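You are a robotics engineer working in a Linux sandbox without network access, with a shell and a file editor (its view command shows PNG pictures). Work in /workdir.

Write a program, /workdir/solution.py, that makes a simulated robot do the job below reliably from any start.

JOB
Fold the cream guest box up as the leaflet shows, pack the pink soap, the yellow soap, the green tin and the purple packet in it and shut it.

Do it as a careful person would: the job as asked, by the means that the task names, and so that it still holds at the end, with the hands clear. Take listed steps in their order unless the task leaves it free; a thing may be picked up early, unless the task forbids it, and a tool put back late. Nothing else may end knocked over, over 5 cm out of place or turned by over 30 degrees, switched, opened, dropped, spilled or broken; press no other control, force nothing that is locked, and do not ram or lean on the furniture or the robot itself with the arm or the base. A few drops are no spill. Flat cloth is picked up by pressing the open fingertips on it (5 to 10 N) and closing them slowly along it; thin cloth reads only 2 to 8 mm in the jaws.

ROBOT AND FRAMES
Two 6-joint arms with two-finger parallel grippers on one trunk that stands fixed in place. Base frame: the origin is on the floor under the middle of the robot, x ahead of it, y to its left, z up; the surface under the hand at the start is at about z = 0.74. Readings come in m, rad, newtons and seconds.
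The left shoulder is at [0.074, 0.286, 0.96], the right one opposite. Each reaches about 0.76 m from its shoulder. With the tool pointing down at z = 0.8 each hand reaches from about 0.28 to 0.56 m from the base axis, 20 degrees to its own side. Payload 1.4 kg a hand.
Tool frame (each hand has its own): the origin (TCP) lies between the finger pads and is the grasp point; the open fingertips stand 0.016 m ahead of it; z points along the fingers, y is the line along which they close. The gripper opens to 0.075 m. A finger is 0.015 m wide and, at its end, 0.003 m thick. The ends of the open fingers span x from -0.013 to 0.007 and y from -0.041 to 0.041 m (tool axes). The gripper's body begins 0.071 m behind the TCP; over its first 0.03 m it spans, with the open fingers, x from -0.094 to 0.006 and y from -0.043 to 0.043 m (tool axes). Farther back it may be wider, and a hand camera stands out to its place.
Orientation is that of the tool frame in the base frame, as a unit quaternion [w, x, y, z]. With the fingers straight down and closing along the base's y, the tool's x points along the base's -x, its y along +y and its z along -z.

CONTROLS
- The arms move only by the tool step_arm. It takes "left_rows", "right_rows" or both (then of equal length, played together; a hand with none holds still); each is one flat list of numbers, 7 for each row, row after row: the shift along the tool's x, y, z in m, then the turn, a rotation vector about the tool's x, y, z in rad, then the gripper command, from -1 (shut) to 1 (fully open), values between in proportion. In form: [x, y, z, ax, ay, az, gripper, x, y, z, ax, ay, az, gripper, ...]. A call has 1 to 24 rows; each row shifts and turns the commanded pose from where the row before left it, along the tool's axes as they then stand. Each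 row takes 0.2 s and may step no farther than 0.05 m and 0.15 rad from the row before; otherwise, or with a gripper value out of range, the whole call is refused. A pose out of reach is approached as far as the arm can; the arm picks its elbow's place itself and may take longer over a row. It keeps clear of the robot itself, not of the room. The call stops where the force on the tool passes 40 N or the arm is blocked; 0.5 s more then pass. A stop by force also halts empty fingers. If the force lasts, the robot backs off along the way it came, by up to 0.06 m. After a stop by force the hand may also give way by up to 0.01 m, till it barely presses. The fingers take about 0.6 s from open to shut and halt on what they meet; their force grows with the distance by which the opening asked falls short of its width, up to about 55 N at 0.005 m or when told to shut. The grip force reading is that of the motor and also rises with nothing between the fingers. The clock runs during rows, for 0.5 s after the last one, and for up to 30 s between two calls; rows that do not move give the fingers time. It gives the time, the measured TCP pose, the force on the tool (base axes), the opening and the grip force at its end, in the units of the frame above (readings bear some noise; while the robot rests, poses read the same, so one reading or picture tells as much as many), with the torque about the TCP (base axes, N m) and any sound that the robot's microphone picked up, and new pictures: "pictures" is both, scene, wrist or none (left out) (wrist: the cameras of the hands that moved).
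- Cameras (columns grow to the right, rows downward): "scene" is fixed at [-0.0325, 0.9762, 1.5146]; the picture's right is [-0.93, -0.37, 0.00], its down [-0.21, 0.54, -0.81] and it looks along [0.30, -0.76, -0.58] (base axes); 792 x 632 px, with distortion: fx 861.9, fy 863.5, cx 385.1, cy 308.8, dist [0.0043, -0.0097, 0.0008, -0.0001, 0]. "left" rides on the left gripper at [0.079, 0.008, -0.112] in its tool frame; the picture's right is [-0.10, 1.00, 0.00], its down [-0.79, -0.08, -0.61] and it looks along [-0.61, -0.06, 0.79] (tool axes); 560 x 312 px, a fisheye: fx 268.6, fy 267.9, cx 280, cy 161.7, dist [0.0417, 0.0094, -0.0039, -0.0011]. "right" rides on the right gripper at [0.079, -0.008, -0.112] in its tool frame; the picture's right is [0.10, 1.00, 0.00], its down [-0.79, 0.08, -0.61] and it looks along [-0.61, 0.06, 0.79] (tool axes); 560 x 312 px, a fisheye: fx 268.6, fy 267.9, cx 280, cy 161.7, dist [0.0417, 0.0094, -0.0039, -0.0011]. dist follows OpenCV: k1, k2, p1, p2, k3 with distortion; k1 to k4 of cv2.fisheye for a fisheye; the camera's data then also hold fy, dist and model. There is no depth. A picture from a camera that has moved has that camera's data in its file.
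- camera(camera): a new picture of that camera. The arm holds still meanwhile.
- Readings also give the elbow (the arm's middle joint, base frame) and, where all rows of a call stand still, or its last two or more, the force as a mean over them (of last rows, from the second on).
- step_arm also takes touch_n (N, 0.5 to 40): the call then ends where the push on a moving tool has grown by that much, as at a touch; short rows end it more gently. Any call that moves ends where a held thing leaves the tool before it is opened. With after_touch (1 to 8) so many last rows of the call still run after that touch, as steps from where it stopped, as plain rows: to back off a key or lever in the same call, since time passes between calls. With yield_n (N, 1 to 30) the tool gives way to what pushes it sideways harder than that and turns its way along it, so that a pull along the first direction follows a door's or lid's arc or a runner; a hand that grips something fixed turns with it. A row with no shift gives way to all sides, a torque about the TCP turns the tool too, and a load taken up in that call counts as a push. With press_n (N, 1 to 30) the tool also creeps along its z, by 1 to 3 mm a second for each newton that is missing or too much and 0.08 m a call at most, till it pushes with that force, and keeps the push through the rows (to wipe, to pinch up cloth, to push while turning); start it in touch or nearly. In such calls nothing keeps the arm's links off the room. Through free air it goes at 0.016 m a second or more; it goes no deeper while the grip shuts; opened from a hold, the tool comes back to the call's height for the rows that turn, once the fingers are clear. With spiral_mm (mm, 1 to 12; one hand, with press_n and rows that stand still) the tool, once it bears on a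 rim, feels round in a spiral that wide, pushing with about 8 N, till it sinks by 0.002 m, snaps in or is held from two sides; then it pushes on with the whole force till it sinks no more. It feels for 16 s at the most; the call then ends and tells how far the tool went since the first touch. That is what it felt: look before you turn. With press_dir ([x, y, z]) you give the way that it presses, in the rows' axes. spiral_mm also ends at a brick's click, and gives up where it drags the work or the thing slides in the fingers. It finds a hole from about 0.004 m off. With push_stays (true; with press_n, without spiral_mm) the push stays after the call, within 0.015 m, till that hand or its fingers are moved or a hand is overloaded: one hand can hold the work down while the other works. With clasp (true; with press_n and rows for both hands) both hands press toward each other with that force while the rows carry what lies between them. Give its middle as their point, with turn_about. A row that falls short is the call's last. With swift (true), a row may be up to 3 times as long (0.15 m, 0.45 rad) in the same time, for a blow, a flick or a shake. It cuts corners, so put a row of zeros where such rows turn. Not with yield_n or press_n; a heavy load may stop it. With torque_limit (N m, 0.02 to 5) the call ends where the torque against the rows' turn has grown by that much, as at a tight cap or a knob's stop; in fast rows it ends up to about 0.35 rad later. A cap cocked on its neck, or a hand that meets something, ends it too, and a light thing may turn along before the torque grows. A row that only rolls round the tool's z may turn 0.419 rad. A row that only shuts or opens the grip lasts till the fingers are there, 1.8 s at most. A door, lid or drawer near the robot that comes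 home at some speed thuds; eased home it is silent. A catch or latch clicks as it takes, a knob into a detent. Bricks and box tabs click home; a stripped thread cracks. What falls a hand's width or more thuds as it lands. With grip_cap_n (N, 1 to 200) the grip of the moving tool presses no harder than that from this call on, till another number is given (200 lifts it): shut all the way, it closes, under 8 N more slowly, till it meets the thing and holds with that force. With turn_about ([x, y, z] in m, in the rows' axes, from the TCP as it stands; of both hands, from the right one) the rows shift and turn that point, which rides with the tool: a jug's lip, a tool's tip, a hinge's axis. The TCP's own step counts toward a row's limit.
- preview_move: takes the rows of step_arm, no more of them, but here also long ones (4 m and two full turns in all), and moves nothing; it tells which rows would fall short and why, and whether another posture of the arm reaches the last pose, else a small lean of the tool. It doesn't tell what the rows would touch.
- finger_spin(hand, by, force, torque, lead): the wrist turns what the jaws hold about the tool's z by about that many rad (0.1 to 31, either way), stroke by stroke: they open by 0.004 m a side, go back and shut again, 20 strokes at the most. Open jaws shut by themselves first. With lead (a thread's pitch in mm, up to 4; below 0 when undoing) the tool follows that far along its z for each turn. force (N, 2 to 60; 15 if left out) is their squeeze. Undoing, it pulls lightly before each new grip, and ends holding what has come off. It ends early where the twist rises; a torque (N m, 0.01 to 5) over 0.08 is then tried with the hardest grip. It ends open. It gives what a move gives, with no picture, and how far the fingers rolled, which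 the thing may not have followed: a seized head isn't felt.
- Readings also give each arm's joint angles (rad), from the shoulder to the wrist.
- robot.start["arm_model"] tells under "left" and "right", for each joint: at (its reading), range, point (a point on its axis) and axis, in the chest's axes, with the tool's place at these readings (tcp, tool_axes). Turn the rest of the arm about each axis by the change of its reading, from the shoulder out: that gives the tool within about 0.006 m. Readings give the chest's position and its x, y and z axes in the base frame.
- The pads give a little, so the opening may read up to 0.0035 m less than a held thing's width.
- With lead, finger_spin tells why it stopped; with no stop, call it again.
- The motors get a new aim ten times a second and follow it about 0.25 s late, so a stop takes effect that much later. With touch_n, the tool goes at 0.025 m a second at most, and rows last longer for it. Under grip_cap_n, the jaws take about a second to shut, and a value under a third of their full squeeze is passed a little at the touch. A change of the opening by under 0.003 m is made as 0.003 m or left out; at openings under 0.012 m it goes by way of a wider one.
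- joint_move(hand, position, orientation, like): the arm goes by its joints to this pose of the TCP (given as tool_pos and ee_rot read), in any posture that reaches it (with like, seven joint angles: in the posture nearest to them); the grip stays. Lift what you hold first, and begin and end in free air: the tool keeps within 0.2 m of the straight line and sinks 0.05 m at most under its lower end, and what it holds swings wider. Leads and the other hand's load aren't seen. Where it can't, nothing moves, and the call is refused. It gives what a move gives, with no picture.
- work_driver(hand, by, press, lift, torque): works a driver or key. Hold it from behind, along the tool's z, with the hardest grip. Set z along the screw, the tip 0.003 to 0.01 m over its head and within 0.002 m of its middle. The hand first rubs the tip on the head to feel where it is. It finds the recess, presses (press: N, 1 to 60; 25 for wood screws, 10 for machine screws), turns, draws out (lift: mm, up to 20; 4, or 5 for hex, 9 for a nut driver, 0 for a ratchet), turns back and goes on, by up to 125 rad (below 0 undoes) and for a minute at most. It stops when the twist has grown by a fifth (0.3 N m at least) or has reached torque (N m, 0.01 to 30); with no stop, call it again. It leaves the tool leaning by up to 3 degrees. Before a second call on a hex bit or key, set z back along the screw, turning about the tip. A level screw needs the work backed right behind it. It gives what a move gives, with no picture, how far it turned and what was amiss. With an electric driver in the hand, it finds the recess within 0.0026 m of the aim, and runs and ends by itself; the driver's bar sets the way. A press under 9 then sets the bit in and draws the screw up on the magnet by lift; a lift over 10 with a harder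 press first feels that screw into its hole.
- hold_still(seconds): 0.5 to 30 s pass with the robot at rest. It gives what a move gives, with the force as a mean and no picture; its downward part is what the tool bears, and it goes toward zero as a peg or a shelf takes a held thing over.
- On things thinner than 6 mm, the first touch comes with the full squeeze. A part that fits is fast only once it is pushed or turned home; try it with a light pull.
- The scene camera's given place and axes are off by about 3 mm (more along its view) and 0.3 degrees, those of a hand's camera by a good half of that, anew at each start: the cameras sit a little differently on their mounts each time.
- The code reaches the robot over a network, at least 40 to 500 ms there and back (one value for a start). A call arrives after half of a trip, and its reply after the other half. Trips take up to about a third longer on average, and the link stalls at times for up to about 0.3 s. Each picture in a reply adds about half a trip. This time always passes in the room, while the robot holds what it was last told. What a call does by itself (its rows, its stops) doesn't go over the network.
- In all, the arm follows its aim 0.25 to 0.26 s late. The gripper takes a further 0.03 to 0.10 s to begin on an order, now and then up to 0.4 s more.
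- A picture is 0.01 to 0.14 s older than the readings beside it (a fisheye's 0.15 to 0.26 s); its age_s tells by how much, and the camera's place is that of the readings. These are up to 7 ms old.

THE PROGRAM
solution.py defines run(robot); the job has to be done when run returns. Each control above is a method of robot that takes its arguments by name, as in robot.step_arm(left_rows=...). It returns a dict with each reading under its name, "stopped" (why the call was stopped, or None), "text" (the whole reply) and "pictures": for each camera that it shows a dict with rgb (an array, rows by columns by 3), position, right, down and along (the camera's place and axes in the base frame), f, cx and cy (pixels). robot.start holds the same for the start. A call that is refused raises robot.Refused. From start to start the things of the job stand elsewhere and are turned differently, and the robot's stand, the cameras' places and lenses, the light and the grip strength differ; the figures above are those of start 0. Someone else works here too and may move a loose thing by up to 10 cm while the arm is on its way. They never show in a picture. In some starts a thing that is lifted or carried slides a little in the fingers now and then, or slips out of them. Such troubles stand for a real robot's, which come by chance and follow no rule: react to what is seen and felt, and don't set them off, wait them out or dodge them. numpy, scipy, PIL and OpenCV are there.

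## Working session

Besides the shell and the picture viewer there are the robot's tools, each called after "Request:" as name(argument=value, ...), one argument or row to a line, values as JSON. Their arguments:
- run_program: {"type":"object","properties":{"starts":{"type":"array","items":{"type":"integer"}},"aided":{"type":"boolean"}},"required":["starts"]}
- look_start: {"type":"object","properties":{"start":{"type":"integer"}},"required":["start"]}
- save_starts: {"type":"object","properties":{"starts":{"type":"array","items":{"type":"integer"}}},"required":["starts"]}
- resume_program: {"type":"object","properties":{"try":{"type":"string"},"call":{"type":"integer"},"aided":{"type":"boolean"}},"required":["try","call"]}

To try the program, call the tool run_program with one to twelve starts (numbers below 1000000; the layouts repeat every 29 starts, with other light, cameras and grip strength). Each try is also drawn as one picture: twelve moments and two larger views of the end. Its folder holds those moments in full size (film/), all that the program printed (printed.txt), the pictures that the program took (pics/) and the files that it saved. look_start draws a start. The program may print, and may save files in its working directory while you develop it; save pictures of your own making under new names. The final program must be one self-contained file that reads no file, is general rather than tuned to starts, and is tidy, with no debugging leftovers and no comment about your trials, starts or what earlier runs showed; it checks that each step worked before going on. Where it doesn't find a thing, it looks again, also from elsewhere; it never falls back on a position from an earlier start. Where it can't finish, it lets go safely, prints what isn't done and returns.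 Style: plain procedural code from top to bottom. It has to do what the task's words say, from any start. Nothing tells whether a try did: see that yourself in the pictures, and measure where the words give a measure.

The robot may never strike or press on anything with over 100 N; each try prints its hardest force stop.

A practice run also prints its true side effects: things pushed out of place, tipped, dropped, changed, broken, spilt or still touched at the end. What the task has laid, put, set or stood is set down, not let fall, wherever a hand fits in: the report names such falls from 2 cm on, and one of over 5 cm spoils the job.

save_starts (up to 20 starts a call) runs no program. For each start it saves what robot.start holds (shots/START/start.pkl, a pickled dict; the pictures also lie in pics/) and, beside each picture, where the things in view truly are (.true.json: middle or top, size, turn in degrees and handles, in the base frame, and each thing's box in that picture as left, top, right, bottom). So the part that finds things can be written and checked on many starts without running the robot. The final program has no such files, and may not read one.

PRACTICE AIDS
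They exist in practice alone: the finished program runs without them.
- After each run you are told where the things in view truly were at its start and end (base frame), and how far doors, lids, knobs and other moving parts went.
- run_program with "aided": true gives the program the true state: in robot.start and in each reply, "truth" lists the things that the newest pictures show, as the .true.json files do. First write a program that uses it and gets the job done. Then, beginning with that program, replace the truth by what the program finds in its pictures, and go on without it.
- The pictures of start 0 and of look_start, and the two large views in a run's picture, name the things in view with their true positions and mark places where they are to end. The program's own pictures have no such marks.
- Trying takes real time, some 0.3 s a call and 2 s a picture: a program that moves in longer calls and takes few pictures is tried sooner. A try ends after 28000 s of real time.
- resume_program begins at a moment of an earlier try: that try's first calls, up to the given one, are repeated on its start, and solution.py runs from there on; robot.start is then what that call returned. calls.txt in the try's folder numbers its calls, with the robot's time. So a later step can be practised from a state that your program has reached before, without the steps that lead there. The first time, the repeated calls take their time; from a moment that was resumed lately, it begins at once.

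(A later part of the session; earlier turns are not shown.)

View /workdir/v/b.jpg

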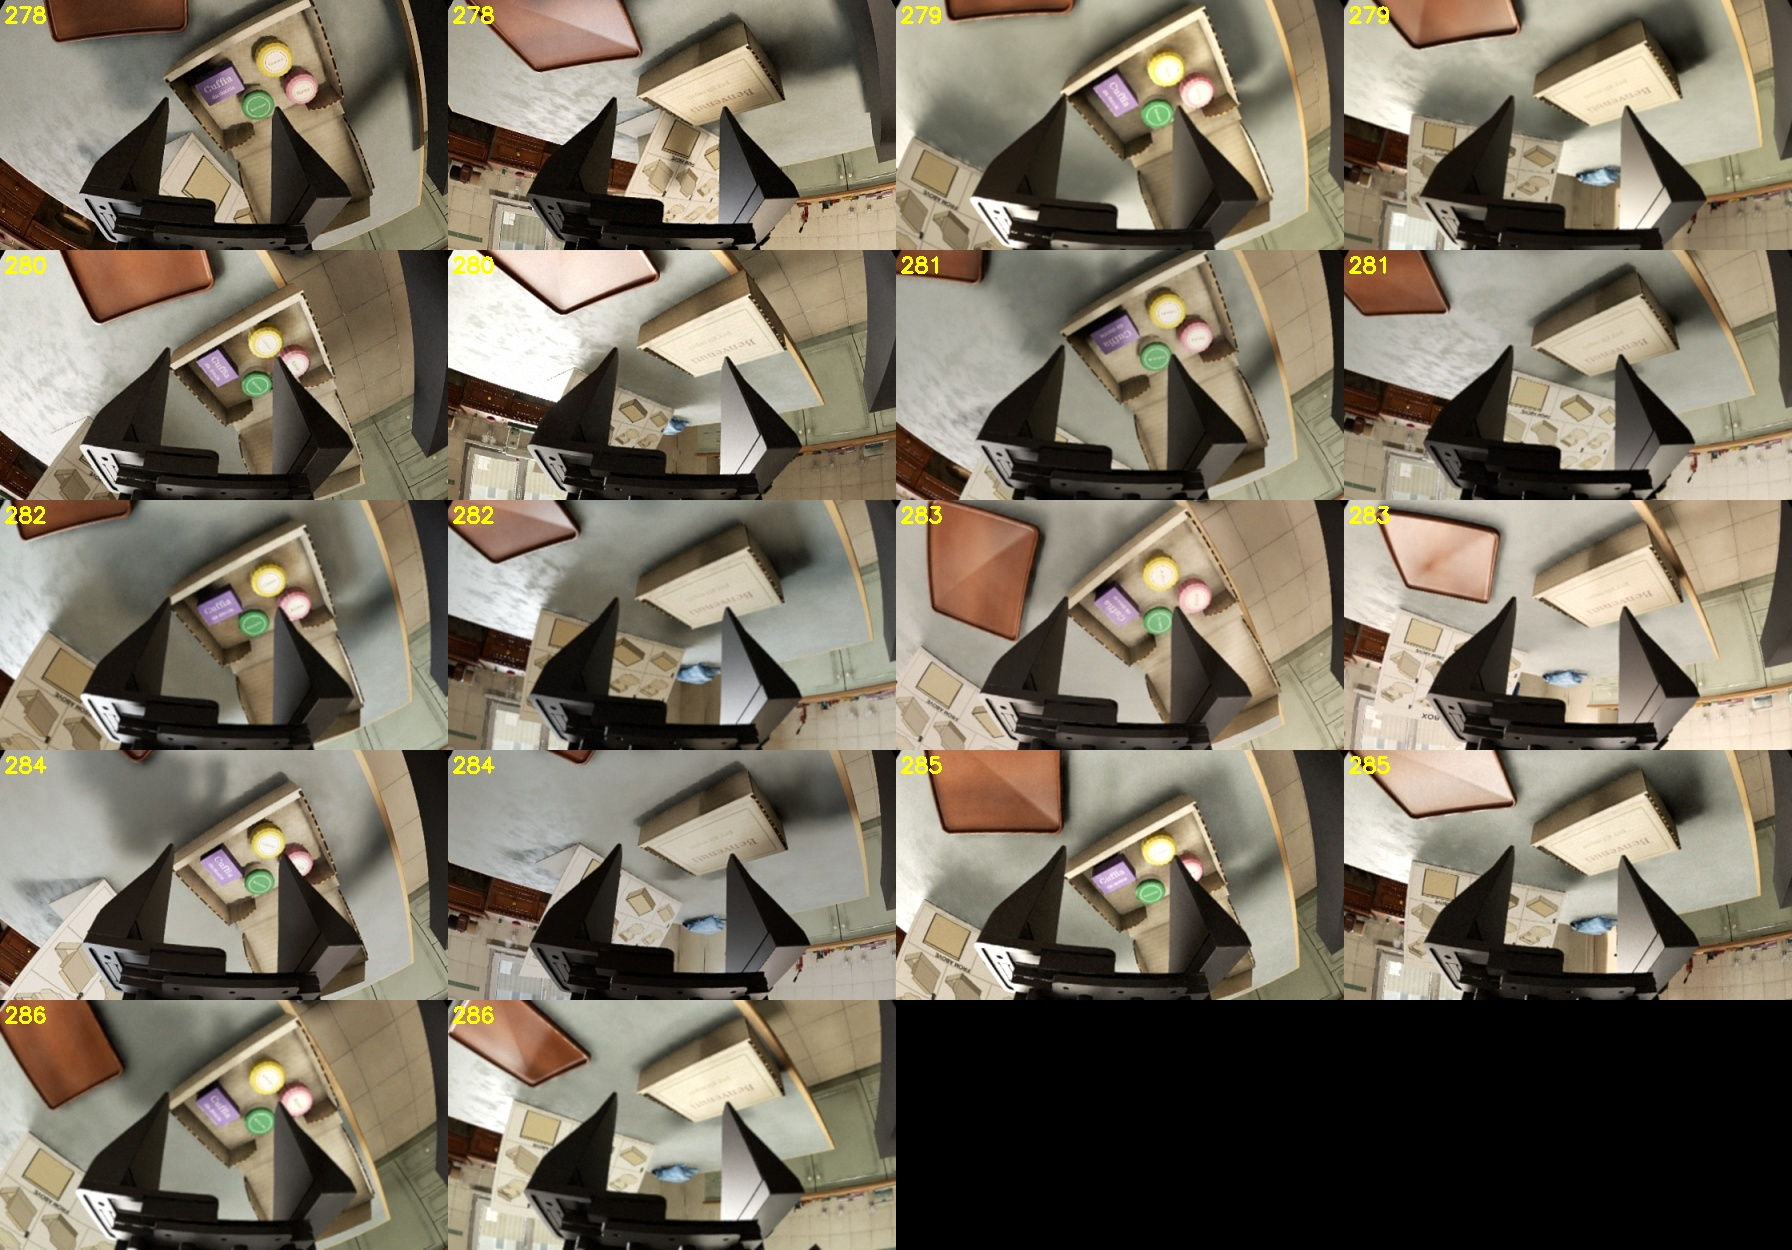

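Request:
run_program(
  starts=[287,288,289,290,291,292,293,294],
)

```text
start 287: the program ran to its end; ended at 1441 s after 754 calls; force stops 1, the hardest at 40 N; side effects: none; picture: runs/102_start287/film.png
truly, at the start (base frame, m): cream guest box middle [0.461, 0.06, 0.741], turned 4.0 degrees; pink soap middle [0.365, -0.309, 0.756], turned 40.0 degrees; cream guest box inside top [0.46, 0.061, 0.743], turned 4.0 degrees; yellow soap middle [0.429, -0.255, 0.756], turned 40.0 degrees; green tin middle [0.316, -0.251, 0.755], turned 40.0 degrees; purple packet middle [0.38, -0.197, 0.756], turned 40.0 degrees; cream guest box left side middle [0.355, 0.053, 0.741], turned to 0.0 degrees (shut 90.0, open 0.0); cream guest box left back ear middle [0.349, 0.138, 0.741], turned to 0.0 degrees (shut 90.0, open 0.0); cream guest box left front ear middle [0.361, -0.035, 0.741], turned to -0.0 degrees (shut 90.0, open 0.0); cherry wood tray middle [0.372, -0.253, 0.746], turned 40.0 degrees; cream guest box left lid wing middle [0.353, 0.223, 0.741], turned to 0.0 degrees (shut 90.0, open 0.0); cream guest box front wall middle [0.466, -0.026, 0.741], turned to -0.0 degrees (shut 90.0, open 0.0); cream guest box back wall middle [0.455, 0.146, 0.741], turned to -0.0 degrees (shut 90.0, open 0.0); cream guest box wall top middle [0.468, -0.049, 0.741], turned to -0.0 degrees (shut 90.0, open 0.0); cream guest box inner wall middle [0.469, -0.072, 0.741], turned to 0.0 degrees (shut 90.0, open 0.0); cream guest box lid middle [0.45, 0.227, 0.741], turned to 0.0 degrees (shut 90.0, open 0.0)
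truly, at the end (base frame, m): cream guest box middle [0.375, 0.085, 0.741], turned -6.0 degrees; cream guest box inside top [0.375, 0.087, 0.743], turned -6.0 degrees; cherry wood tray middle [0.372, -0.253, 0.746], turned 40.0 degrees; cream guest box left back ear middle [0.318, 0.155, 0.761], turned to 89.3 degrees (shut 90.0, open 0.0); cream guest box wall top middle [0.368, 0.022, 0.78], turned to 95.0 degrees (shut 90.0, open 0.0); cream guest box front wall middle [0.367, 0.019, 0.761], turned to 89.3 degrees (shut 90.0, open 0.0); cream guest box left front ear middle [0.306, 0.029, 0.761], turned to 89.5 degrees (shut 90.0, open 0.0); cream guest box back wall middle [0.382, 0.152, 0.761], turned to 87.0 degrees (shut 90.0, open 0.0); cream guest box inner wall middle [0.368, 0.026, 0.761], turned to 84.0 degrees (shut 90.0, open 0.0); cream guest box left lid wing middle [0.294, 0.099, 0.763], turned to 92.0 degrees (shut 90.0, open 0.0); cream guest box left side middle [0.289, 0.094, 0.761], turned to 90.3 degrees (shut 90.0, open 0.0); cream guest box lid middle [0.375, 0.092, 0.777], turned to 96.1 degrees (shut 90.0, open 0.0); cream guest box right side middle [0.461, 0.076, 0.761], turned to 89.7 degrees (shut 90.0, open 0.0)
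truly, parts that move: cream guest box left side turns from 90 (shut) to 0 (open) degrees: 0 at the start, 0 to 141.6 on the way, 90.3 at the end; cream guest box left back ear turns from 90 (shut) to 0 (open) degrees: 0 at the start, -11.8 to 146.8 on the way, 89.3 at the end; cream guest box left front ear turns from 90 (shut) to 0 (open) degrees: -0 at the start, -11.4 to 146.6 on the way, 89.5 at the end; cream guest box left lid wing turns from 90 (shut) to 0 (open) degrees: 0 at the start, 0 to 155.4 on the way, 92 at the end; cream guest box front wall turns from 90 (shut) to 0 (open) degrees: -0 at the start, -1.4 to 89.9 on the way, 89.3 at the end; cream guest box back wall turns from 90 (shut) to 0 (open) degrees: -0 at the start, -0.3 to 90.7 on the way, 87 at the end; cream guest box wall top turns from 90 (shut) to 0 (open) degrees: -0 at the start, -0.1 to 97.9 on the way, 95 at the end; cream guest box inner wall turns from 90 (shut) to 0 (open) degrees: 0 at the start, -3.5 to 109.6 on the way, 84 at the end
raise_front was stopped: stopped in row 8 (left hand): the force on the tool passed its limit at 40 N (the readings are from after the stop)
pack was stopped: the purple packet is not between the fingers
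the box is folded, packed and shut

start 288: the program ran to its end; ended at 1254 s after 716 calls; force stops 0; side effects: none; picture: runs/102_start288/film.png
truly, at the start (base frame, m): cream guest box middle [0.426, 0.121, 0.741], turned -33.0 degrees; pink soap middle [0.355, -0.293, 0.756], turned 27.0 degrees; cream guest box inside top [0.427, 0.123, 0.743], turned -33.0 degrees; yellow soap middle [0.43, -0.256, 0.756], turned 27.0 degrees; green tin middle [0.321, -0.225, 0.755], turned 27.0 degrees; purple packet middle [0.396, -0.188, 0.756], turned 27.0 degrees; cream guest box left front ear middle [0.289, 0.107, 0.741], turned to -0.0 degrees (shut 90.0, open 0.0); cream guest box inner wall middle [0.353, 0.011, 0.741], turned to 0.0 degrees (shut 90.0, open 0.0); cream guest box wall top middle [0.366, 0.03, 0.741], turned to -0.0 degrees (shut 90.0, open 0.0); cream guest box front wall middle [0.378, 0.049, 0.741], turned to -0.0 degrees (shut 90.0, open 0.0); cherry wood tray middle [0.376, -0.241, 0.746], turned 27.0 degrees; cream guest box left side middle [0.337, 0.18, 0.741], turned to 0.0 degrees (shut 90.0, open 0.0); cream guest box right front ear middle [0.466, -0.01, 0.741], turned to -0.0 degrees (shut 90.0, open 0.0); cream guest box left back ear middle [0.384, 0.251, 0.741], turned to 0.0 degrees (shut 90.0, open 0.0); cream guest box right side middle [0.514, 0.063, 0.741], turned to 0.0 degrees (shut 90.0, open 0.0); cream guest box back wall middle [0.473, 0.193, 0.741], turned to -0.0 degrees (shut 90.0, open 0.0)
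truly, at the end (base frame, m): cream guest box middle [0.379, 0.081, 0.741], turned -6.0 degrees; cream guest box inside top [0.379, 0.082, 0.743], turned -6.0 degrees; cherry wood tray middle [0.376, -0.241, 0.746], turned 27.0 degrees; cream guest box wall top middle [0.372, 0.018, 0.78], turned to 95.0 degrees (shut 90.0, open 0.0); cream guest box front wall middle [0.372, 0.014, 0.761], turned to 89.3 degrees (shut 90.0, open 0.0); cream guest box left front ear middle [0.31, 0.024, 0.761], turned to 89.5 degrees (shut 90.0, open 0.0); cream guest box inner wall middle [0.373, 0.021, 0.761], turned to 84.0 degrees (shut 90.0, open 0.0); cream guest box back wall middle [0.385, 0.148, 0.761], turned to 87.0 degrees (shut 90.0, open 0.0); cream guest box left lid wing middle [0.298, 0.094, 0.763], turned to 91.6 degrees (shut 90.0, open 0.0); cream guest box left side middle [0.292, 0.089, 0.761], turned to 89.7 degrees (shut 90.0, open 0.0); cream guest box lid middle [0.379, 0.088, 0.777], turned to 96.1 degrees (shut 90.0, open 0.0); cream guest box right side middle [0.465, 0.072, 0.761], turned to 89.7 degrees (shut 90.0, open 0.0)
truly, parts that move: cream guest box left front ear turns from 90 (shut) to 0 (open) degrees: -0 at the start, -11.7 to 146.8 on the way, 89.5 at the end; cream guest box inner wall turns from 90 (shut) to 0 (open) degrees: 0 at the start, -3 to 110.2 on the way, 84 at the end; cream guest box wall top turns from 90 (shut) to 0 (open) degrees: -0 at the start, -0.1 to 98.3 on the way, 95 at the end; cream guest box front wall turns from 90 (shut) to 0 (open) degrees: -0 at the start, -1.1 to 90 on the way, 89.3 at the end; cream guest box left side turns from 90 (shut) to 0 (open) degrees: 0 at the start, 0 to 141.7 on the way,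 89.7 at the end; cream guest box right front ear turns from 90 (shut) to 0 (open) degrees: -0 at the start, -27.4 to 146.9 on the way, 89.5 at the end; cream guest box left back ear turns from 90 (shut) to 0 (open) degrees: 0 at the start, -12.1 to 146.7 on the way, 89.3 at the end; cream guest box right side turns from 90 (shut) to 0 (open) degrees: 0 at the start, 0 to 147.7 on the way, 89.7 at the end
pack was stopped: the purple packet has been moved
the box is folded, packed and shut

start 289: the program ran to its end; ended at 1368 s after 772 calls; force stops 0; side effects: none; picture: runs/102_start289/film.png
truly, at the start (base frame, m): cream guest box middle [0.433, 0.158, 0.741], turned -20.0 degrees; pink soap middle [0.253, -0.054, 0.756], turned -88.0 degrees; cream guest box inside top [0.434, 0.159, 0.743], turned -20.0 degrees; yellow soap middle [0.256, -0.138, 0.756], turned -88.0 degrees; green tin middle [0.329, -0.051, 0.755], turned -88.0 degrees; purple packet middle [0.332, -0.135, 0.756], turned -88.0 degrees; cherry wood tray middle [0.292, -0.095, 0.746], turned -88.0 degrees; cream guest box left front ear middle [0.304, 0.111, 0.741], turned to -0.0 degrees (shut 90.0, open 0.0); cream guest box left side middle [0.333, 0.193, 0.741], turned to 0.0 degrees (shut 90.0, open 0.0); cream guest box front wall middle [0.404, 0.076, 0.741], turned to -0.0 degrees (shut 90.0, open 0.0); cream guest box wall top middle [0.397, 0.055, 0.741], turned to -0.0 degrees (shut 90.0, open 0.0); cream guest box inner wall middle [0.389, 0.034, 0.741], turned to 0.0 degrees (shut 90.0, open 0.0); cream guest box left back ear middle [0.362, 0.274, 0.741], turned to 0.0 degrees (shut 90.0, open 0.0); cream guest box back wall middle [0.462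, 0.239, 0.741], turned to -0.0 degrees (shut 90.0, open 0.0); cream guest box right front ear middle [0.504, 0.04, 0.741], turned to -0.0 degrees (shut 90.0, open 0.0); cream guest box right side middle [0.533, 0.122, 0.741], turned to 0.0 degrees (shut 90.0, open 0.0)
truly, at the end (base frame, m): cream guest box middle [0.367, 0.124, 0.741], turned -4.0 degrees; cream guest box inside top [0.367, 0.126, 0.743], turned -4.0 degrees; cherry wood tray middle [0.292, -0.095, 0.746], turned -88.0 degrees; cream guest box left back ear middle [0.307, 0.192, 0.761], turned to 89.3 degrees (shut 90.0, open 0.0); cream guest box back wall middle [0.371, 0.192, 0.761], turned to 87.0 degrees (shut 90.0, open 0.0); cream guest box left lid wing middle [0.286, 0.135, 0.763], turned to 92.0 degrees (shut 90.0, open 0.0); cream guest box left side middle [0.28, 0.13, 0.761], turned to 90.2 degrees (shut 90.0, open 0.0); cream guest box lid middle [0.367, 0.132, 0.777], turned to 96.1 degrees (shut 90.0, open 0.0); cream guest box wall top middle [0.362, 0.061, 0.78], turned to 95.0 degrees (shut 90.0, open 0.0); cream guest box front wall middle [0.362, 0.058, 0.761], turned to 89.3 degrees (shut 90.0, open 0.0); cream guest box left front ear middle [0.3, 0.065, 0.761], turned to 89.5 degrees (shut 90.0, open 0.0); cream guest box inner wall middle [0.363, 0.065, 0.761], turned to 83.9 degrees (shut 90.0, open 0.0); cream guest box right side middle [0.453, 0.119, 0.761], turned to 89.7 degrees (shut 90.0, open 0.0); damp guest towel middle [0.402, -0.622, 0.775], its own corners [[0.493, -0.591, 0.763], [0.394, -0.536, 0.763], [0.244, -0.714, 0.763], [0.499, -0.728, 0.764]], 49% lying open; muddy handkerchief middle [0.047, -0.582, 0.761], its own corners [[0.167, -0.502, 0.761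], [-0.026, -0.462, 0.761], [-0.067, -0.657, 0.761], [0.126, -0.697, 0.761]], 100% lying open
truly, parts that move: cream guest box left front ear turns from 90 (shut) to 0 (open) degrees: -0 at the start, -14.5 to 146.7 on the way, 89.5 at the end; cream guest box left side turns from 90 (shut) to 0 (open) degrees: 0 at the start, 0 to 143 on the way, 90.2 at the end; cream guest box front wall turns from 90 (shut) to 0 (open) degrees: -0 at the start, -2.2 to 89.9 on the way, 89.3 at the end; cream guest box wall top turns from 90 (shut) to 0 (open) degrees: -0 at the start, -0.1 to 97.7 on the way, 95 at the end; cream guest box inner wall turns from 90 (shut) to 0 (open) degrees: 0 at the start, -1.6 to 110.2 on the way, 83.9 at the end; cream guest box left back ear turns from 90 (shut) to 0 (open) degrees: 0 at the start, -14.8 to 146.6 on the way, 89.3 at the end; cream guest box back wall turns from 90 (shut) to 0 (open) degrees: -0 at the start, -0.2 to 90.7 on the way, 87 at the end; cream guest box right front ear turns from 90 (shut) to 0 (open) degrees: -0 at the start, -22.6 to 146.8 on the way, 89.5 at the end
pack was stopped: the green tin is not between the fingers
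the box is folded, packed and shut

start 290: the program ran to its end; ended at 1276 s after 724 calls; force stops 1, the hardest at 44 N; side effects: none; picture: runs/102_start290/film.png
truly, at the start (base frame, m): cream guest box middle [0.377, 0.099, 0.741], turned -10.0 degrees; pink soap middle [0.31, -0.202, 0.756], turned -114.0 degrees; cream guest box inside top [0.377, 0.101, 0.743], turned -10.0 degrees; yellow soap middle [0.277, -0.279, 0.756], turned -114.0 degrees; green tin middle [0.38, -0.232, 0.755], turned -114.0 degrees; purple packet middle [0.346, -0.309, 0.756], turned -114.0 degrees; cherry wood tray middle [0.328, -0.256, 0.746], turned -114.0 degrees; cream guest box left front ear middle [0.257, 0.032, 0.741], turned to -0.0 degrees (shut 90.0, open 0.0); cream guest box wall top middle [0.358, -0.008, 0.741], turned to -0.0 degrees (shut 90.0, open 0.0); cream guest box inner wall middle [0.354, -0.03, 0.741], turned to 0.0 degrees (shut 90.0, open 0.0); cream guest box front wall middle [0.362, 0.014, 0.741], turned to -0.0 degrees (shut 90.0, open 0.0); cream guest box left side middle [0.272, 0.118, 0.741], turned to 0.0 degrees (shut 90.0, open 0.0); cream guest box right front ear middle [0.466, -0.005, 0.741], turned to -0.0 degrees (shut 90.0, open 0.0); cream guest box left back ear middle [0.287, 0.202, 0.741], turned to 0.0 degrees (shut 90.0, open 0.0); cream guest box back wall middle [0.392, 0.184, 0.741], turned to -0.0 degrees (shut 90.0, open 0.0); cream guest box right side middle [0.481, 0.081, 0.741], turned to 0.0 degrees (shut 90.0, open 0.0)
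truly, at the end (base frame, m): cream guest box middle [0.373, 0.078, 0.741], turned -7.0 degrees; cream guest box inside top [0.374, 0.08, 0.743], turned -7.0 degrees; cherry wood tray middle [0.328, -0.256, 0.746], turned -114.0 degrees; cream guest box wall top middle [0.366, 0.015, 0.78], turned to 95.0 degrees (shut 90.0, open 0.0); cream guest box left back ear middle [0.317, 0.149, 0.761], turned to 89.3 degrees (shut 90.0, open 0.0); cream guest box front wall middle [0.365, 0.012, 0.761], turned to 89.3 degrees (shut 90.0, open 0.0); cream guest box left front ear middle [0.304, 0.023, 0.761], turned to 89.5 degrees (shut 90.0, open 0.0); cream guest box inner wall middle [0.366, 0.019, 0.761], turned to 84.0 degrees (shut 90.0, open 0.0); cream guest box back wall middle [0.381, 0.145, 0.761], turned to 87.0 degrees (shut 90.0, open 0.0); cream guest box left lid wing middle [0.293, 0.093, 0.763], turned to 92.4 degrees (shut 90.0, open 0.0); cream guest box left side middle [0.287, 0.088, 0.761], turned to 90.0 degrees (shut 90.0, open 0.0); cream guest box lid middle [0.374, 0.085, 0.777], turned to 96.1 degrees (shut 90.0, open 0.0); cream guest box right side middle [0.459, 0.068, 0.761], turned to 89.7 degrees (shut 90.0, open 0.0)
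truly, parts that move: cream guest box left front ear turns from 90 (shut) to 0 (open) degrees: -0 at the start, -13.3 to 146.5 on the way, 89.5 at the end; cream guest box wall top turns from 90 (shut) to 0 (open) degrees: -0 at the start, -0.1 to 98.2 on the way, 95 at the end; cream guest box inner wall turns from 90 (shut) to 0 (open) degrees: 0 at the start, 0 to 110.6 on the way, 84 at the end; cream guest box front wall turns from 90 (shut) to 0 (open) degrees: -0 at the start, -2.1 to 90 on the way, 89.3 at the end; cream guest box left side turns from 90 (shut) to 0 (open) degrees: 0 at the start, 0 to 142.5 on the way, 90 at the end; cream guest box right front ear turns from 90 (shut) to 0 (open) degrees: -0 at the start, -25.3 to 147 on the way, 89.5 at the end; cream guest box left back ear turns from 90 (shut) to 0 (open) degrees: 0 at the start, -13.6 to 146.8 on the way, 89.3 at the end; cream guest box back wall turns from 90 (shut) to 0 (open) degrees: -0 at the start, -0.2 to 90.7 on the way, 87 at the end
fold_lid_flap is begun again: stopped in row 2 (right hand): the force on the tool passed its limit at 44 N (the readings are from after the stop)
the box is folded, packed and shut

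start 291: the program ran to its end; ended at 1286 s after 733 calls; force stops 0; side effects: none; picture: runs/102_start291/film.png
truly, at the start (base frame, m): cream guest box middle [0.446, 0.125, 0.741], turned 13.0 degrees; pink soap middle [0.408, -0.189, 0.756], turned -116.0 degrees; cream guest box inside top [0.446, 0.127, 0.743], turned 13.0 degrees; yellow soap middle [0.37, -0.264, 0.756], turned -116.0 degrees; green tin middle [0.476, -0.223, 0.755], turned -116.0 degrees; purple packet middle [0.438, -0.298, 0.756], turned -116.0 degrees; cream guest box left side middle [0.343, 0.101, 0.741], turned to 0.0 degrees (shut 90.0, open 0.0); cream guest box left front ear middle [0.363, 0.016, 0.741], turned to -0.0 degrees (shut 90.0, open 0.0); cream guest box left back ear middle [0.324, 0.185, 0.741], turned to 0.0 degrees (shut 90.0, open 0.0); cherry wood tray middle [0.423, -0.243, 0.746], turned -116.0 degrees; cream guest box front wall middle [0.465, 0.041, 0.741], turned to -0.0 degrees (shut 90.0, open 0.0); cream guest box back wall middle [0.426, 0.209, 0.741], turned to -0.0 degrees (shut 90.0, open 0.0); cream guest box wall top middle [0.471, 0.019, 0.741], turned to -0.0 degrees (shut 90.0, open 0.0); cream guest box inner wall middle [0.476, -0.003, 0.741], turned to 0.0 degrees (shut 90.0, open 0.0); cream guest box left lid wing middle [0.314, 0.269, 0.741], turned to 0.0 degrees (shut 90.0, open 0.0); cream guest box lid middle [0.408, 0.288, 0.741], turned to 0.0 degrees (shut 90.0, open 0.0)
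truly, at the end (base frame, m): cream guest box middle [0.369, 0.086, 0.741], turned -7.0 degrees; cream guest box inside top [0.369, 0.087, 0.743], turned -7.0 degrees; cherry wood tray middle [0.423, -0.243, 0.746], turned -116.0 degrees; cream guest box wall top middle [0.361, 0.023, 0.78], turned to 95.0 degrees (shut 90.0, open 0.0); cream guest box front wall middle [0.361, 0.019, 0.761], turned to 89.3 degrees (shut 90.0, open 0.0); cream guest box left front ear middle [0.299, 0.03, 0.761], turned to 89.5 degrees (shut 90.0, open 0.0); cream guest box back wall middle [0.377, 0.153, 0.761], turned to 87.0 degrees (shut 90.0, open 0.0); cream guest box inner wall middle [0.362, 0.027, 0.761], turned to 83.9 degrees (shut 90.0, open 0.0); cream guest box left lid wing middle [0.289, 0.101, 0.763], turned to 92.1 degrees (shut 90.0, open 0.0); cream guest box left side middle [0.283, 0.096, 0.761], turned to 89.9 degrees (shut 90.0, open 0.0); cream guest box lid middle [0.37, 0.093, 0.777], turned to 96.1 degrees (shut 90.0, open 0.0); cream guest box right side middle [0.455, 0.076, 0.761], turned to 89.7 degrees (shut 90.0, open 0.0)
truly, parts that move: cream guest box left side turns from 90 (shut) to 0 (open) degrees: 0 at the start, 0 to 142.7 on the way, 89.9 at the end; cream guest box left front ear turns from 90 (shut) to 0 (open) degrees: -0 at the start, -13.9 to 146.8 on the way, 89.5 at the end; cream guest box left back ear turns from 90 (shut) to 0 (open) degrees: 0 at the start, -14.2 to 146.6 on the way, 89.3 at the end; cream guest box front wall turns from 90 (shut) to 0 (open) degrees: -0 at the start, -1.1 to 90.7 on the way, 89.3 at the end; cream guest box back wall turns from 90 (shut) to 0 (open) degrees: -0 at the start, -0.2 to 90.7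 on the way, 87 at the end; cream guest box wall top turns from 90 (shut) to 0 (open) degrees: -0 at the start, -0.2 to 98.6 on the way, 95 at the end; cream guest box inner wall turns from 90 (shut) to 0 (open) degrees: 0 at the start, -4.6 to 110.5 on the way, 83.9 at the end; cream guest box left lid wing turns from 90 (shut) to 0 (open) degrees: 0 at the start, 0 to 155.9 on the way, 92.1 at the end
the box is folded, packed and shut

start 292: the program ran to its end; ended at 1370 s after 797 calls; force stops 0; side effects: none; picture: runs/102_start292/film.png
truly, at the start (base frame, m): cream guest box middle [0.524, 0.194, 0.741], turned -13.0 degrees; pink soap middle [0.401, -0.181, 0.756], turned -3.0 degrees; cream guest box inside top [0.525, 0.195, 0.743], turned -13.0 degrees; yellow soap middle [0.485, -0.185, 0.756], turned -3.0 degrees; green tin middle [0.404, -0.106, 0.755], turned -3.0 degrees; purple packet middle [0.488, -0.109, 0.756], turned -3.0 degrees; cherry wood tray middle [0.444, -0.145, 0.746], turned -3.0 degrees; cream guest box left front ear middle [0.402, 0.131, 0.741], turned to -0.0 degrees (shut 90.0, open 0.0); cream guest box left side middle [0.421, 0.217, 0.741], turned to 0.0 degrees (shut 90.0, open 0.0); cream guest box inner wall middle [0.496, 0.065, 0.741], turned to 0.0 degrees (shut 90.0, open 0.0); cream guest box wall top middle [0.501, 0.087, 0.741], turned to -0.0 degrees (shut 90.0, open 0.0); cream guest box front wall middle [0.506, 0.109, 0.741], turned to -0.0 degrees (shut 90.0, open 0.0); cream guest box left back ear middle [0.44, 0.3, 0.741], turned to 0.0 degrees (shut 90.0, open 0.0); cream guest box back wall middle [0.543, 0.278, 0.741], turned to -0.0 degrees (shut 90.0, open 0.0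); cream guest box right front ear middle [0.609, 0.085, 0.741], turned to -0.0 degrees (shut 90.0, open 0.0); cream guest box left lid wing middle [0.467, 0.38, 0.741], turned to 0.0 degrees (shut 90.0, open 0.0)
truly, at the end (base frame, m): cream guest box middle [0.391, 0.081, 0.741], turned -5.0 degrees; cream guest box inside top [0.391, 0.083, 0.743], turned -5.0 degrees; cherry wood tray middle [0.445, -0.145, 0.746], turned -3.0 degrees; cream guest box wall top middle [0.385, 0.018, 0.78], turned to 95.0 degrees (shut 90.0, open 0.0); cream guest box left front ear middle [0.323, 0.023, 0.761], turned to 89.5 degrees (shut 90.0, open 0.0); cream guest box front wall middle [0.385, 0.015, 0.761], turned to 89.3 degrees (shut 90.0, open 0.0); cream guest box inner wall middle [0.386, 0.022, 0.761], turned to 84.0 degrees (shut 90.0, open 0.0); cream guest box back wall middle [0.396, 0.149, 0.761], turned to 87.0 degrees (shut 90.0, open 0.0); cream guest box left lid wing middle [0.31, 0.094, 0.763], turned to 91.5 degrees (shut 90.0, open 0.0); cream guest box left side middle [0.305, 0.089, 0.761], turned to 90.2 degrees (shut 90.0, open 0.0); cream guest box lid middle [0.391, 0.089, 0.777], turned to 96.1 degrees (shut 90.0, open 0.0); muddy handkerchief middle [0.147, -0.582, 0.761], its own corners [[0.267, -0.502, 0.761], [0.074, -0.462, 0.761], [0.033, -0.657, 0.761], [0.226, -0.697, 0.761]], 100% lying open; cream guest box right side middle [0.477, 0.074, 0.761], turned to 89.7 degrees (shut 90.0, open 0.0); damp guest towel middle [0.502, -0.622, 0.775], its own corners [[0.593, -0.591, 0.763], [0.494, -0.536, 0.763], [0.344, -0.714, 0.763], [0.599, -0.728, 0.764]], 49% lying open
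truly, parts that move: cream guest box left front ear turns from 90 (shut) to 0 (open) degrees: -0 at the start, -13.7 to 147.1 on the way, 89.5 at the end; cream guest box left side turns from 90 (shut) to 0 (open) degrees: 0 at the start, 0 to 142.7 on the way, 90.2 at the end; cream guest box inner wall turns from 90 (shut) to 0 (open) degrees: 0 at the start, -2 to 110.5 on the way, 84 at the end; cream guest box wall top turns from 90 (shut) to 0 (open) degrees: -0 at the start, -0.1 to 98.3 on the way, 95 at the end; cream guest box front wall turns from 90 (shut) to 0 (open) degrees: -0 at the start, -2.4 to 90.6 on the way, 89.3 at the end; cream guest box left back ear turns from 90 (shut) to 0 (open) degrees: 0 at the start, -14 to 145.8 on the way, 89.3 at the end; cream guest box back wall turns from 90 (shut) to 0 (open) degrees: -0 at the start, -0.2 to 90.7 on the way, 87 at the end; cream guest box right front ear turns from 90 (shut) to 0 (open) degrees: -0 at the start, -18.5 to 146 on the way, 89.5 at the end
turn_up was stopped: the right side is not between the fingers
turn_up was stopped: the right side is not between the fingers
the box is folded, packed and shut

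start 293: the program ran to its end; ended at 1406 s after 726 calls; force stops 0; side effects: none; picture: runs/102_start293/film.png
truly, at the start (base frame, m): cream guest box middle [0.477, 0.217, 0.741], turned 34.0 degrees; pink soap middle [0.35, -0.181, 0.756], turned -13.0 degrees; cream guest box inside top [0.476, 0.218, 0.743], turned 34.0 degrees; yellow soap middle [0.432, -0.199, 0.756], turned -13.0 degrees; green tin middle [0.366, -0.107, 0.755], turned -13.0 degrees; purple packet middle [0.448, -0.125, 0.756], turned -13.0 degrees; cherry wood tray middle [0.399, -0.153, 0.746], turned -13.0 degrees; cream guest box left side middle [0.39, 0.157, 0.741], turned to 0.0 degrees (shut 90.0, open 0.0); cream guest box left back ear middle [0.342, 0.228, 0.741], turned to 0.0 degrees (shut 90.0, open 0.0); cream guest box left front ear middle [0.439, 0.085, 0.741], turned to -0.0 degrees (shut 90.0, open 0.0); cream guest box left lid wing middle [0.302, 0.303, 0.741], turned to 0.0 degrees (shut 90.0, open 0.0); cream guest box back wall middle [0.429, 0.288, 0.741], turned to -0.0 degrees (shut 90.0, open 0.0); cream guest box front wall middle [0.526, 0.146, 0.741], turned to -0.0 degrees (shut 90.0, open 0.0); cream guest box wall top middle [0.539, 0.127, 0.741], turned to -0.0 degrees (shut 90.0, open 0.0); cream guest box inner wall middle [0.551, 0.108, 0.741], turned to 0.0 degrees (shut 90.0, open 0.0); cream guest box lid middle [0.383, 0.355, 0.741], turned to -0.0 degrees (shut 90.0, open 0.0)
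truly, at the end (base frame, m): cream guest box middle [0.383, 0.075, 0.741], turned -10.0 degrees; cream guest box inside top [0.384, 0.077, 0.743], turned -10.0 degrees; cherry wood tray middle [0.399, -0.153, 0.746], turned -13.0 degrees; cream guest box wall top middle [0.372, 0.013, 0.78], turned to 94.9 degrees (shut 90.0, open 0.0); cream guest box front wall middle [0.371, 0.009, 0.761], turned to 89.3 degrees (shut 90.0, open 0.0); cream guest box left front ear middle [0.311, 0.024, 0.761], turned to 89.5 degrees (shut 90.0, open 0.0); cream guest box inner wall middle [0.373, 0.016, 0.761], turned to 84.0 degrees (shut 90.0, open 0.0); cream guest box left back ear middle [0.332, 0.149, 0.761], turned to 89.3 degrees (shut 90.0, open 0.0); cream guest box back wall middle [0.396, 0.142, 0.761], turned to 87.0 degrees (shut 90.0, open 0.0); cream guest box left lid wing middle [0.304, 0.095, 0.763], turned to 91.5 degrees (shut 90.0, open 0.0); cream guest box lid middle [0.385, 0.082, 0.777], turned to 96.1 degrees (shut 90.0, open 0.0); cream guest box left side middle [0.298, 0.091, 0.761], turned to 89.7 degrees (shut 90.0, open 0.0); cream guest box right side middle [0.469, 0.06, 0.761], turned to 89.7 degrees (shut 90.0, open 0.0); muddy handkerchief middle [0.147, -0.582, 0.761], its own corners [[0.267, -0.502, 0.761], [0.074, -0.462, 0.761], [0.033, -0.657, 0.761], [0.226, -0.697, 0.761]], 100% lying open; damp guest towel middle [0.502, -0.622, 0.775], its own corners [[0.593, -0.591, 0.763], [0.494, -0.536, 0.763], [0.344, -0.714, 0.763], [0.599, -0.728, 0.764]], 49% lying open
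truly, parts that move: cream guest box left side turns from 90 (shut) to 0 (open) degrees: 0 at the start, 0 to 146.7 on the way, 89.7 at the end; cream guest box left back ear turns from 90 (shut) to 0 (open) degrees: 0 at the start, -25.1 to 146.6 on the way, 89.3 at the end; cream guest box left front ear turns from 90 (shut) to 0 (open) degrees: -0 at the start, -24.6 to 146.8 on the way, 89.5 at the end; cream guest box left lid wing turns from 90 (shut) to 0 (open) degrees: 0 at the start, 0 to 154.6 on the way, 91.5 at the end; cream guest box back wall turns from 90 (shut) to 0 (open) degrees: -0 at the start, -0.2 to 90.7 on the way, 87 at the end; cream guest box front wall turns from 90 (shut) to 0 (open) degrees: -0 at the start, -1.3 to 90.7 on the way, 89.3 at the end; cream guest box wall top turns from 90 (shut) to 0 (open) degrees: -0 at the start, -0.2 to 98.6 on the way, 94.9 at the end; cream guest box inner wall turns from 90 (shut) to 0 (open) degrees: 0 at the start, -4.3 to 110.6 on the way, 84 at the end
pack was stopped: the pink soap has been moved
the box is folded, packed and shut

start 294: the program ran to its end; ended at 1374 s after 719 calls; force stops 0; side effects: none; picture: runs/102_start294/film.png
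truly, at the start (base frame, m): cream guest box middle [0.478, 0.199, 0.741], turned -18.0 degrees; pink soap middle [0.398, -0.18, 0.756], turned 12.0 degrees; cream guest box inside top [0.479, 0.201, 0.743], turned -18.0 degrees; yellow soap middle [0.48, -0.163, 0.756], turned 12.0 degrees; green tin middle [0.383, -0.105, 0.755], turned 12.0 degrees; purple packet middle [0.465, -0.088, 0.756], turned 12.0 degrees; cream guest box left front ear middle [0.351, 0.148, 0.741], turned to -0.0 degrees (shut 90.0, open 0.0); cream guest box inner wall middle [0.438, 0.074, 0.741], turned to 0.0 degrees (shut 90.0, open 0.0); cream guest box wall top middle [0.445, 0.095, 0.741], turned to -0.0 degrees (shut 90.0, open 0.0); cream guest box front wall middle [0.452, 0.117, 0.741], turned to -0.0 degrees (shut 90.0, open 0.0); cream guest box left side middle [0.377, 0.232, 0.741], turned to 0.0 degrees (shut 90.0, open 0.0); damp guest towel middle [0.502, -0.621, 0.775], its own corners [[0.594, -0.591, 0.763], [0.494, -0.536, 0.763], [0.344, -0.714, 0.763], [0.599, -0.728, 0.764]], 49% lying open; muddy handkerchief middle [0.148, -0.582, 0.761], its own corners [[0.267, -0.502, 0.761], [0.074, -0.462, 0.761], [0.033, -0.657, 0.761], [0.226, -0.696, 0.761]], 100% lying open; cream guest box left back ear middle [0.404, 0.313, 0.741], turned to 0.0 degrees (shut 90.0, open 0.0); cream guest box right front ear middle [0.552, 0.083, 0.741], turned to -0.0 degrees (shut 90.0, open 0.0); cream guest box back wall middle [0.505, 0.281, 0.741], turned to -0.0 degrees (shut 90.0, open 0.0)
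truly, at the end (base frame, m): cream guest box middle [0.393, 0.091, 0.741], turned -10.0 degrees; cream guest box inside top [0.393, 0.093, 0.743], turned -10.0 degrees; cherry wood tray middle [0.432, -0.134, 0.746], turned 12.0 degrees; cream guest box wall top middle [0.382, 0.028, 0.78], turned to 95.0 degrees (shut 90.0, open 0.0); cream guest box front wall middle [0.382, 0.025, 0.761], turned to 89.3 degrees (shut 90.0, open 0.0); cream guest box left front ear middle [0.321, 0.039, 0.761], turned to 89.5 degrees (shut 90.0, open 0.0); cream guest box inner wall middle [0.383, 0.032, 0.761], turned to 83.9 degrees (shut 90.0, open 0.0); cream guest box back wall middle [0.405, 0.158, 0.761], turned to 87.0 degrees (shut 90.0, open 0.0); cream guest box left lid wing middle [0.314, 0.11, 0.763], turned to 91.9 degrees (shut 90.0, open 0.0); cream guest box left side middle [0.308, 0.106, 0.761], turned to 90.0 degrees (shut 90.0, open 0.0); cream guest box lid middle [0.394, 0.098, 0.777], turned to 96.1 degrees (shut 90.0, open 0.0); muddy handkerchief middle [0.148, -0.582, 0.761], its own corners [[0.267, -0.502, 0.761], [0.074, -0.462, 0.761], [0.033, -0.657, 0.761], [0.226, -0.696, 0.761]], 100% lying open; cream guest box right side middle [0.479, 0.076, 0.761], turned to 89.7 degrees (shut 90.0, open 0.0); cream guest box right lid wing middle [0.475, 0.082, 0.763], turned to 91.1 degrees (shut 90.0, open 0.0); damp guest towel middle [0.502, -0.621, 0.775], its own corners [[0.594, -0.591, 0.763], [0.494, -0.536, 0.763], [0.344, -0.714, 0.763], [0.599, -0.728, 0.764]], 49% lying open
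truly, parts that move: cream guest box left front ear turns from 90 (shut) to 0 (open) degrees: -0 at the start, -12.6 to 146.6 on the way, 89.5 at the end; cream guest box inner wall turns from 90 (shut) to 0 (open) degrees: 0 at the start, -5.4 to 109.9 on the way, 83.9 at the end; cream guest box wall top turns from 90 (shut) to 0 (open) degrees: -0 at the start, -0.1 to 98.3 on the way, 95 at the end; cream guest box front wall turns from 90 (shut) to 0 (open) degrees: -0 at the start, -1.9 to 89.9 on the way, 89.3 at the end; cream guest box left side turns from 90 (shut) to 0 (open) degrees: 0 at the start, 0 to 142.2 on the way, 90 at the end; cream guest box left back ear turns from 90 (shut) to 0 (open) degrees: 0 at the start, -12.9 to 146.8 on the way, 89.3 at the end; cream guest box right front ear turns from 90 (shut) to 0 (open) degrees: -0 at the start, -16.5 to 146.7 on the way, 89.5 at the end; cream guest box back wall turns from 90 (shut) to 0 (open) degrees: -0 at the start, -0.3 to 90.7 on the way, 87 at the end
the box is folded, packed and shut
```

```bash
cd /workdir && cmp solution.py dev/banked_100.py && echo same && python3 -m py_compile solution.py && wc -l solution.py && cat dev/ends2.py && python3 dev/ends2.py 102; ls
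```

```text
same
2352 solution.py
import sys, glob, cv2, numpy as np
tiles=[]
for d in sorted(glob.glob(f'/workdir/runs/{sys.argv[1]}_*')):
    key=lambda f:int(f.split('/')[-1].split('_')[0])
    r=sorted(glob.glob(d+'/pics/*_right.png'),key=key)
    for f in (r[-3], r[-1]):
        im=cv2.resize(cv2.imread(f),(448,250),interpolation=cv2.INTER_AREA)
        cv2.putText(im,d.split('start')[-1],(4,22),0,.7,(0,255,255),2); tiles.append(im)
while len(tiles)%4: tiles.append(np.zeros_like(tiles[0]))
cv2.imwrite('/workdir/v/b.jpg',np.vstack([np.hstack(tiles[i:i+4]) for i in range(0,len(tiles),4)]))
__pycache__
dev
pics
runs
shots
solution.py
src
src_079
src_081
src_086
src_088
src_096
src_100
src_table
start0
v
```

View /workdir/v/b.jpg

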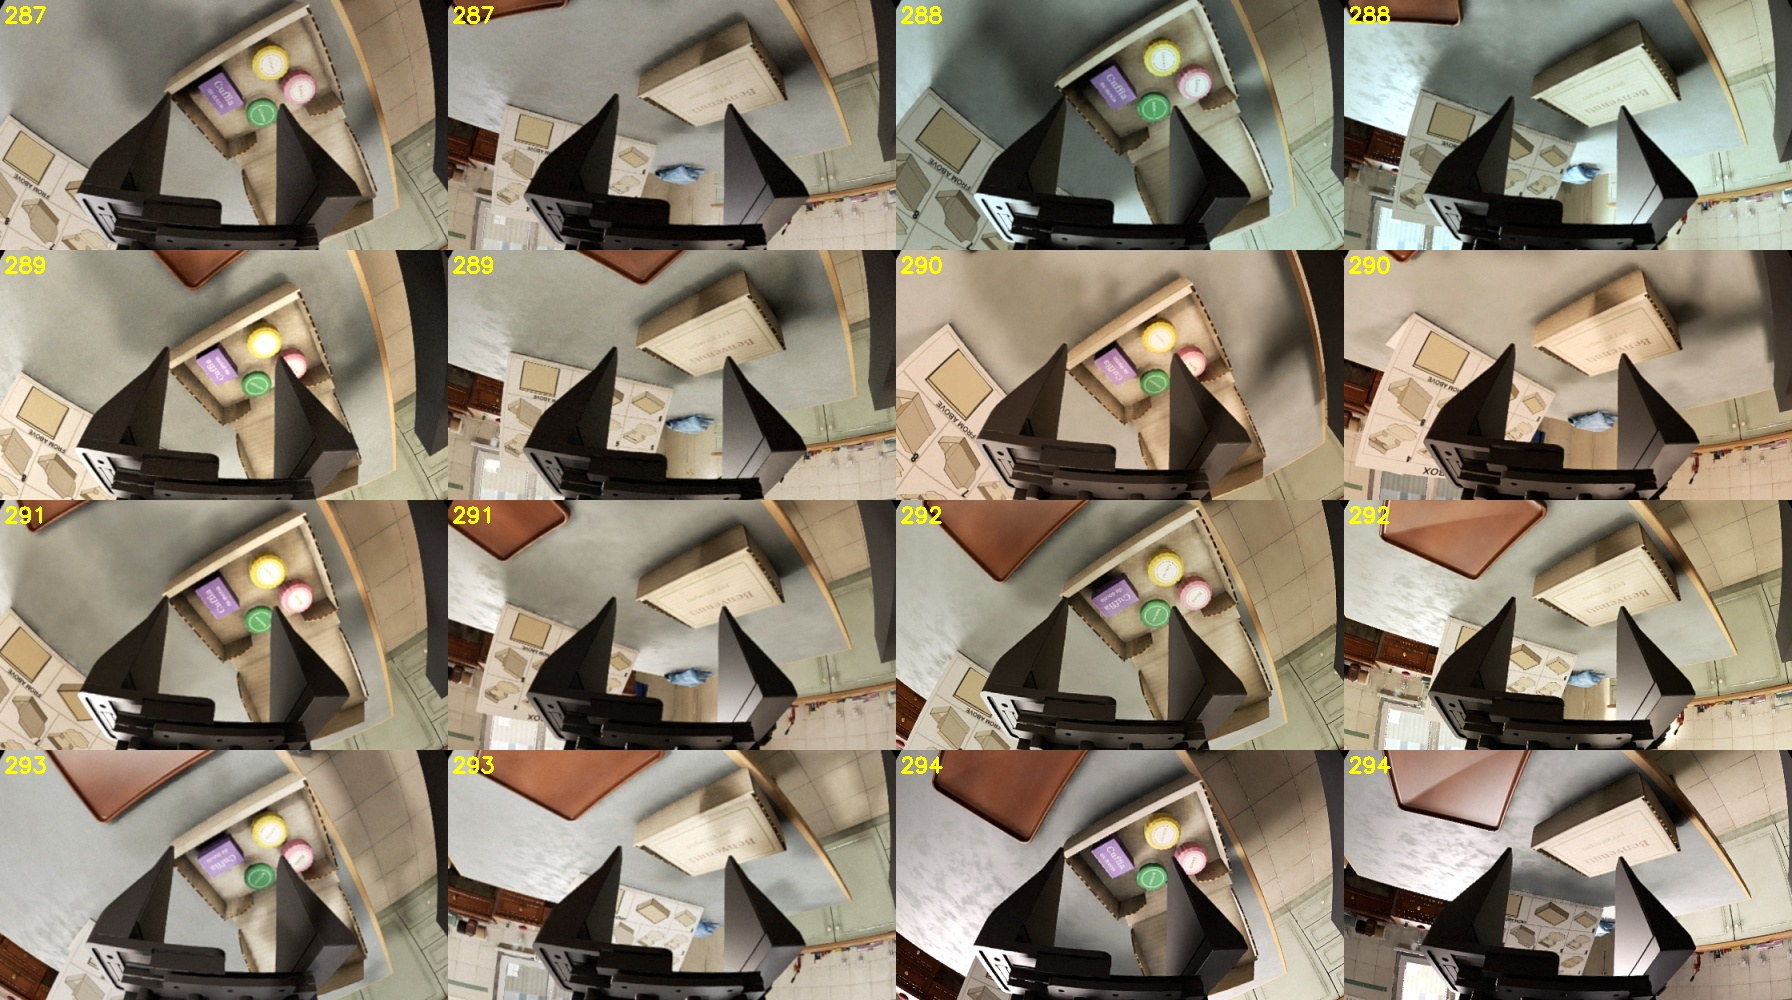

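```bash
cd /workdir && for d in runs/100_* runs/101_* runs/102_*; do echo "== $d"; cat $d/printed.txt | head -30; done | head -300; ls runs/102_* | head -30
```

```text
== runs/100_start266
slide_by_side was stopped: the left side is not between the fingers
the box is folded, packed and shut
== runs/100_start267
the box is folded, packed and shut
== runs/100_start268
turn_up was stopped: the left side is not between the fingers
turn_up was stopped: the right side is not between the fingers
the box is folded, packed and shut
== runs/100_start269
the box is folded, packed and shut
== runs/100_start270
pack was stopped: the pink soap has been moved
the box is folded, packed and shut
== runs/100_start271
turn_up was stopped: the left side is not between the fingers
raise_front was stopped: stopped in row 7 (left hand): the force on the tool passed its limit at 40 N (the readings are from after the stop)
the box is folded, packed and shut
== runs/100_start272
the box is folded, packed and shut
== runs/100_start273
the box is folded, packed and shut
== runs/100_start274
the box is folded, packed and shut
== runs/100_start275
the box is folded, packed and shut
== runs/100_start276
turn_up was stopped: the right side is not between the fingers
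the box is folded, packed and shut
== runs/100_start277
pack was stopped: the green tin is not between the fingers
the box is folded, packed and shut
== runs/101_start278
turn_up was stopped: the left side is not between the fingers
the box is folded, packed and shut
== runs/101_start279
pack was stopped: the purple packet has been moved
the box is folded, packed and shut
== runs/101_start280
the box is folded, packed and shut
== runs/101_start281
the box is folded, packed and shut
== runs/101_start282
pack was stopped: the purple packet has been moved
the box is folded, packed and shut
== runs/101_start283
the box is folded, packed and shut
== runs/101_start284
pack was stopped: the pink soap has been moved
the box is folded, packed and shut
== runs/101_start285
the box is folded, packed and shut
== runs/101_start286
turn_up was stopped: the right side is not between the fingers
turn_up was stopped: the right side is not between the fingers
the box is folded, packed and shut
== runs/102_start287
raise_front was stopped: stopped in row 8 (left hand): the force on the tool passed its limit at 40 N (the readings are from after the stop)
pack was stopped: the purple packet is not between the fingers
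the box is folded, packed and shut
== runs/102_start288
pack was stopped: the purple packet has been moved
the box is folded, packed and shut
== runs/102_start289
pack was stopped: the green tin is not between the fingers
the box is folded, packed and shut
== runs/102_start290
fold_lid_flap is begun again: stopped in row 2 (right hand): the force on the tool passed its limit at 44 N (the readings are from after the stop)
the box is folded, packed and shut
== runs/102_start291
the box is folded, packed and shut
== runs/102_start292
turn_up was stopped: the right side is not between the fingers
turn_up was stopped: the right side is not between the fingers
the box is folded, packed and shut
== runs/102_start293
pack was stopped: the pink soap has been moved
the box is folded, packed and shut
== runs/102_start294
the box is folded, packed and shut
runs/102_start287:
calls.txt
film
film.png
pics
printed.txt
solution.py

runs/102_start288:
calls.txt
film
film.png
pics
printed.txt
solution.py

runs/102_start289:
calls.txt
film
film.png
pics
printed.txt
solution.py

runs/102_start290:
calls.txt
film
film.png
pics
printed.txt
```

```bash
cd /workdir && md5sum solution.py runs/10[012]_*/solution.py | awk '{print $1}' | sort | uniq -c; grep -nE "open\(|imwrite|pickle|truth|np\.load|np\.save" solution.py | head
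```

```text
     30 702df26058b2cd161868e51a37e20a3d
```

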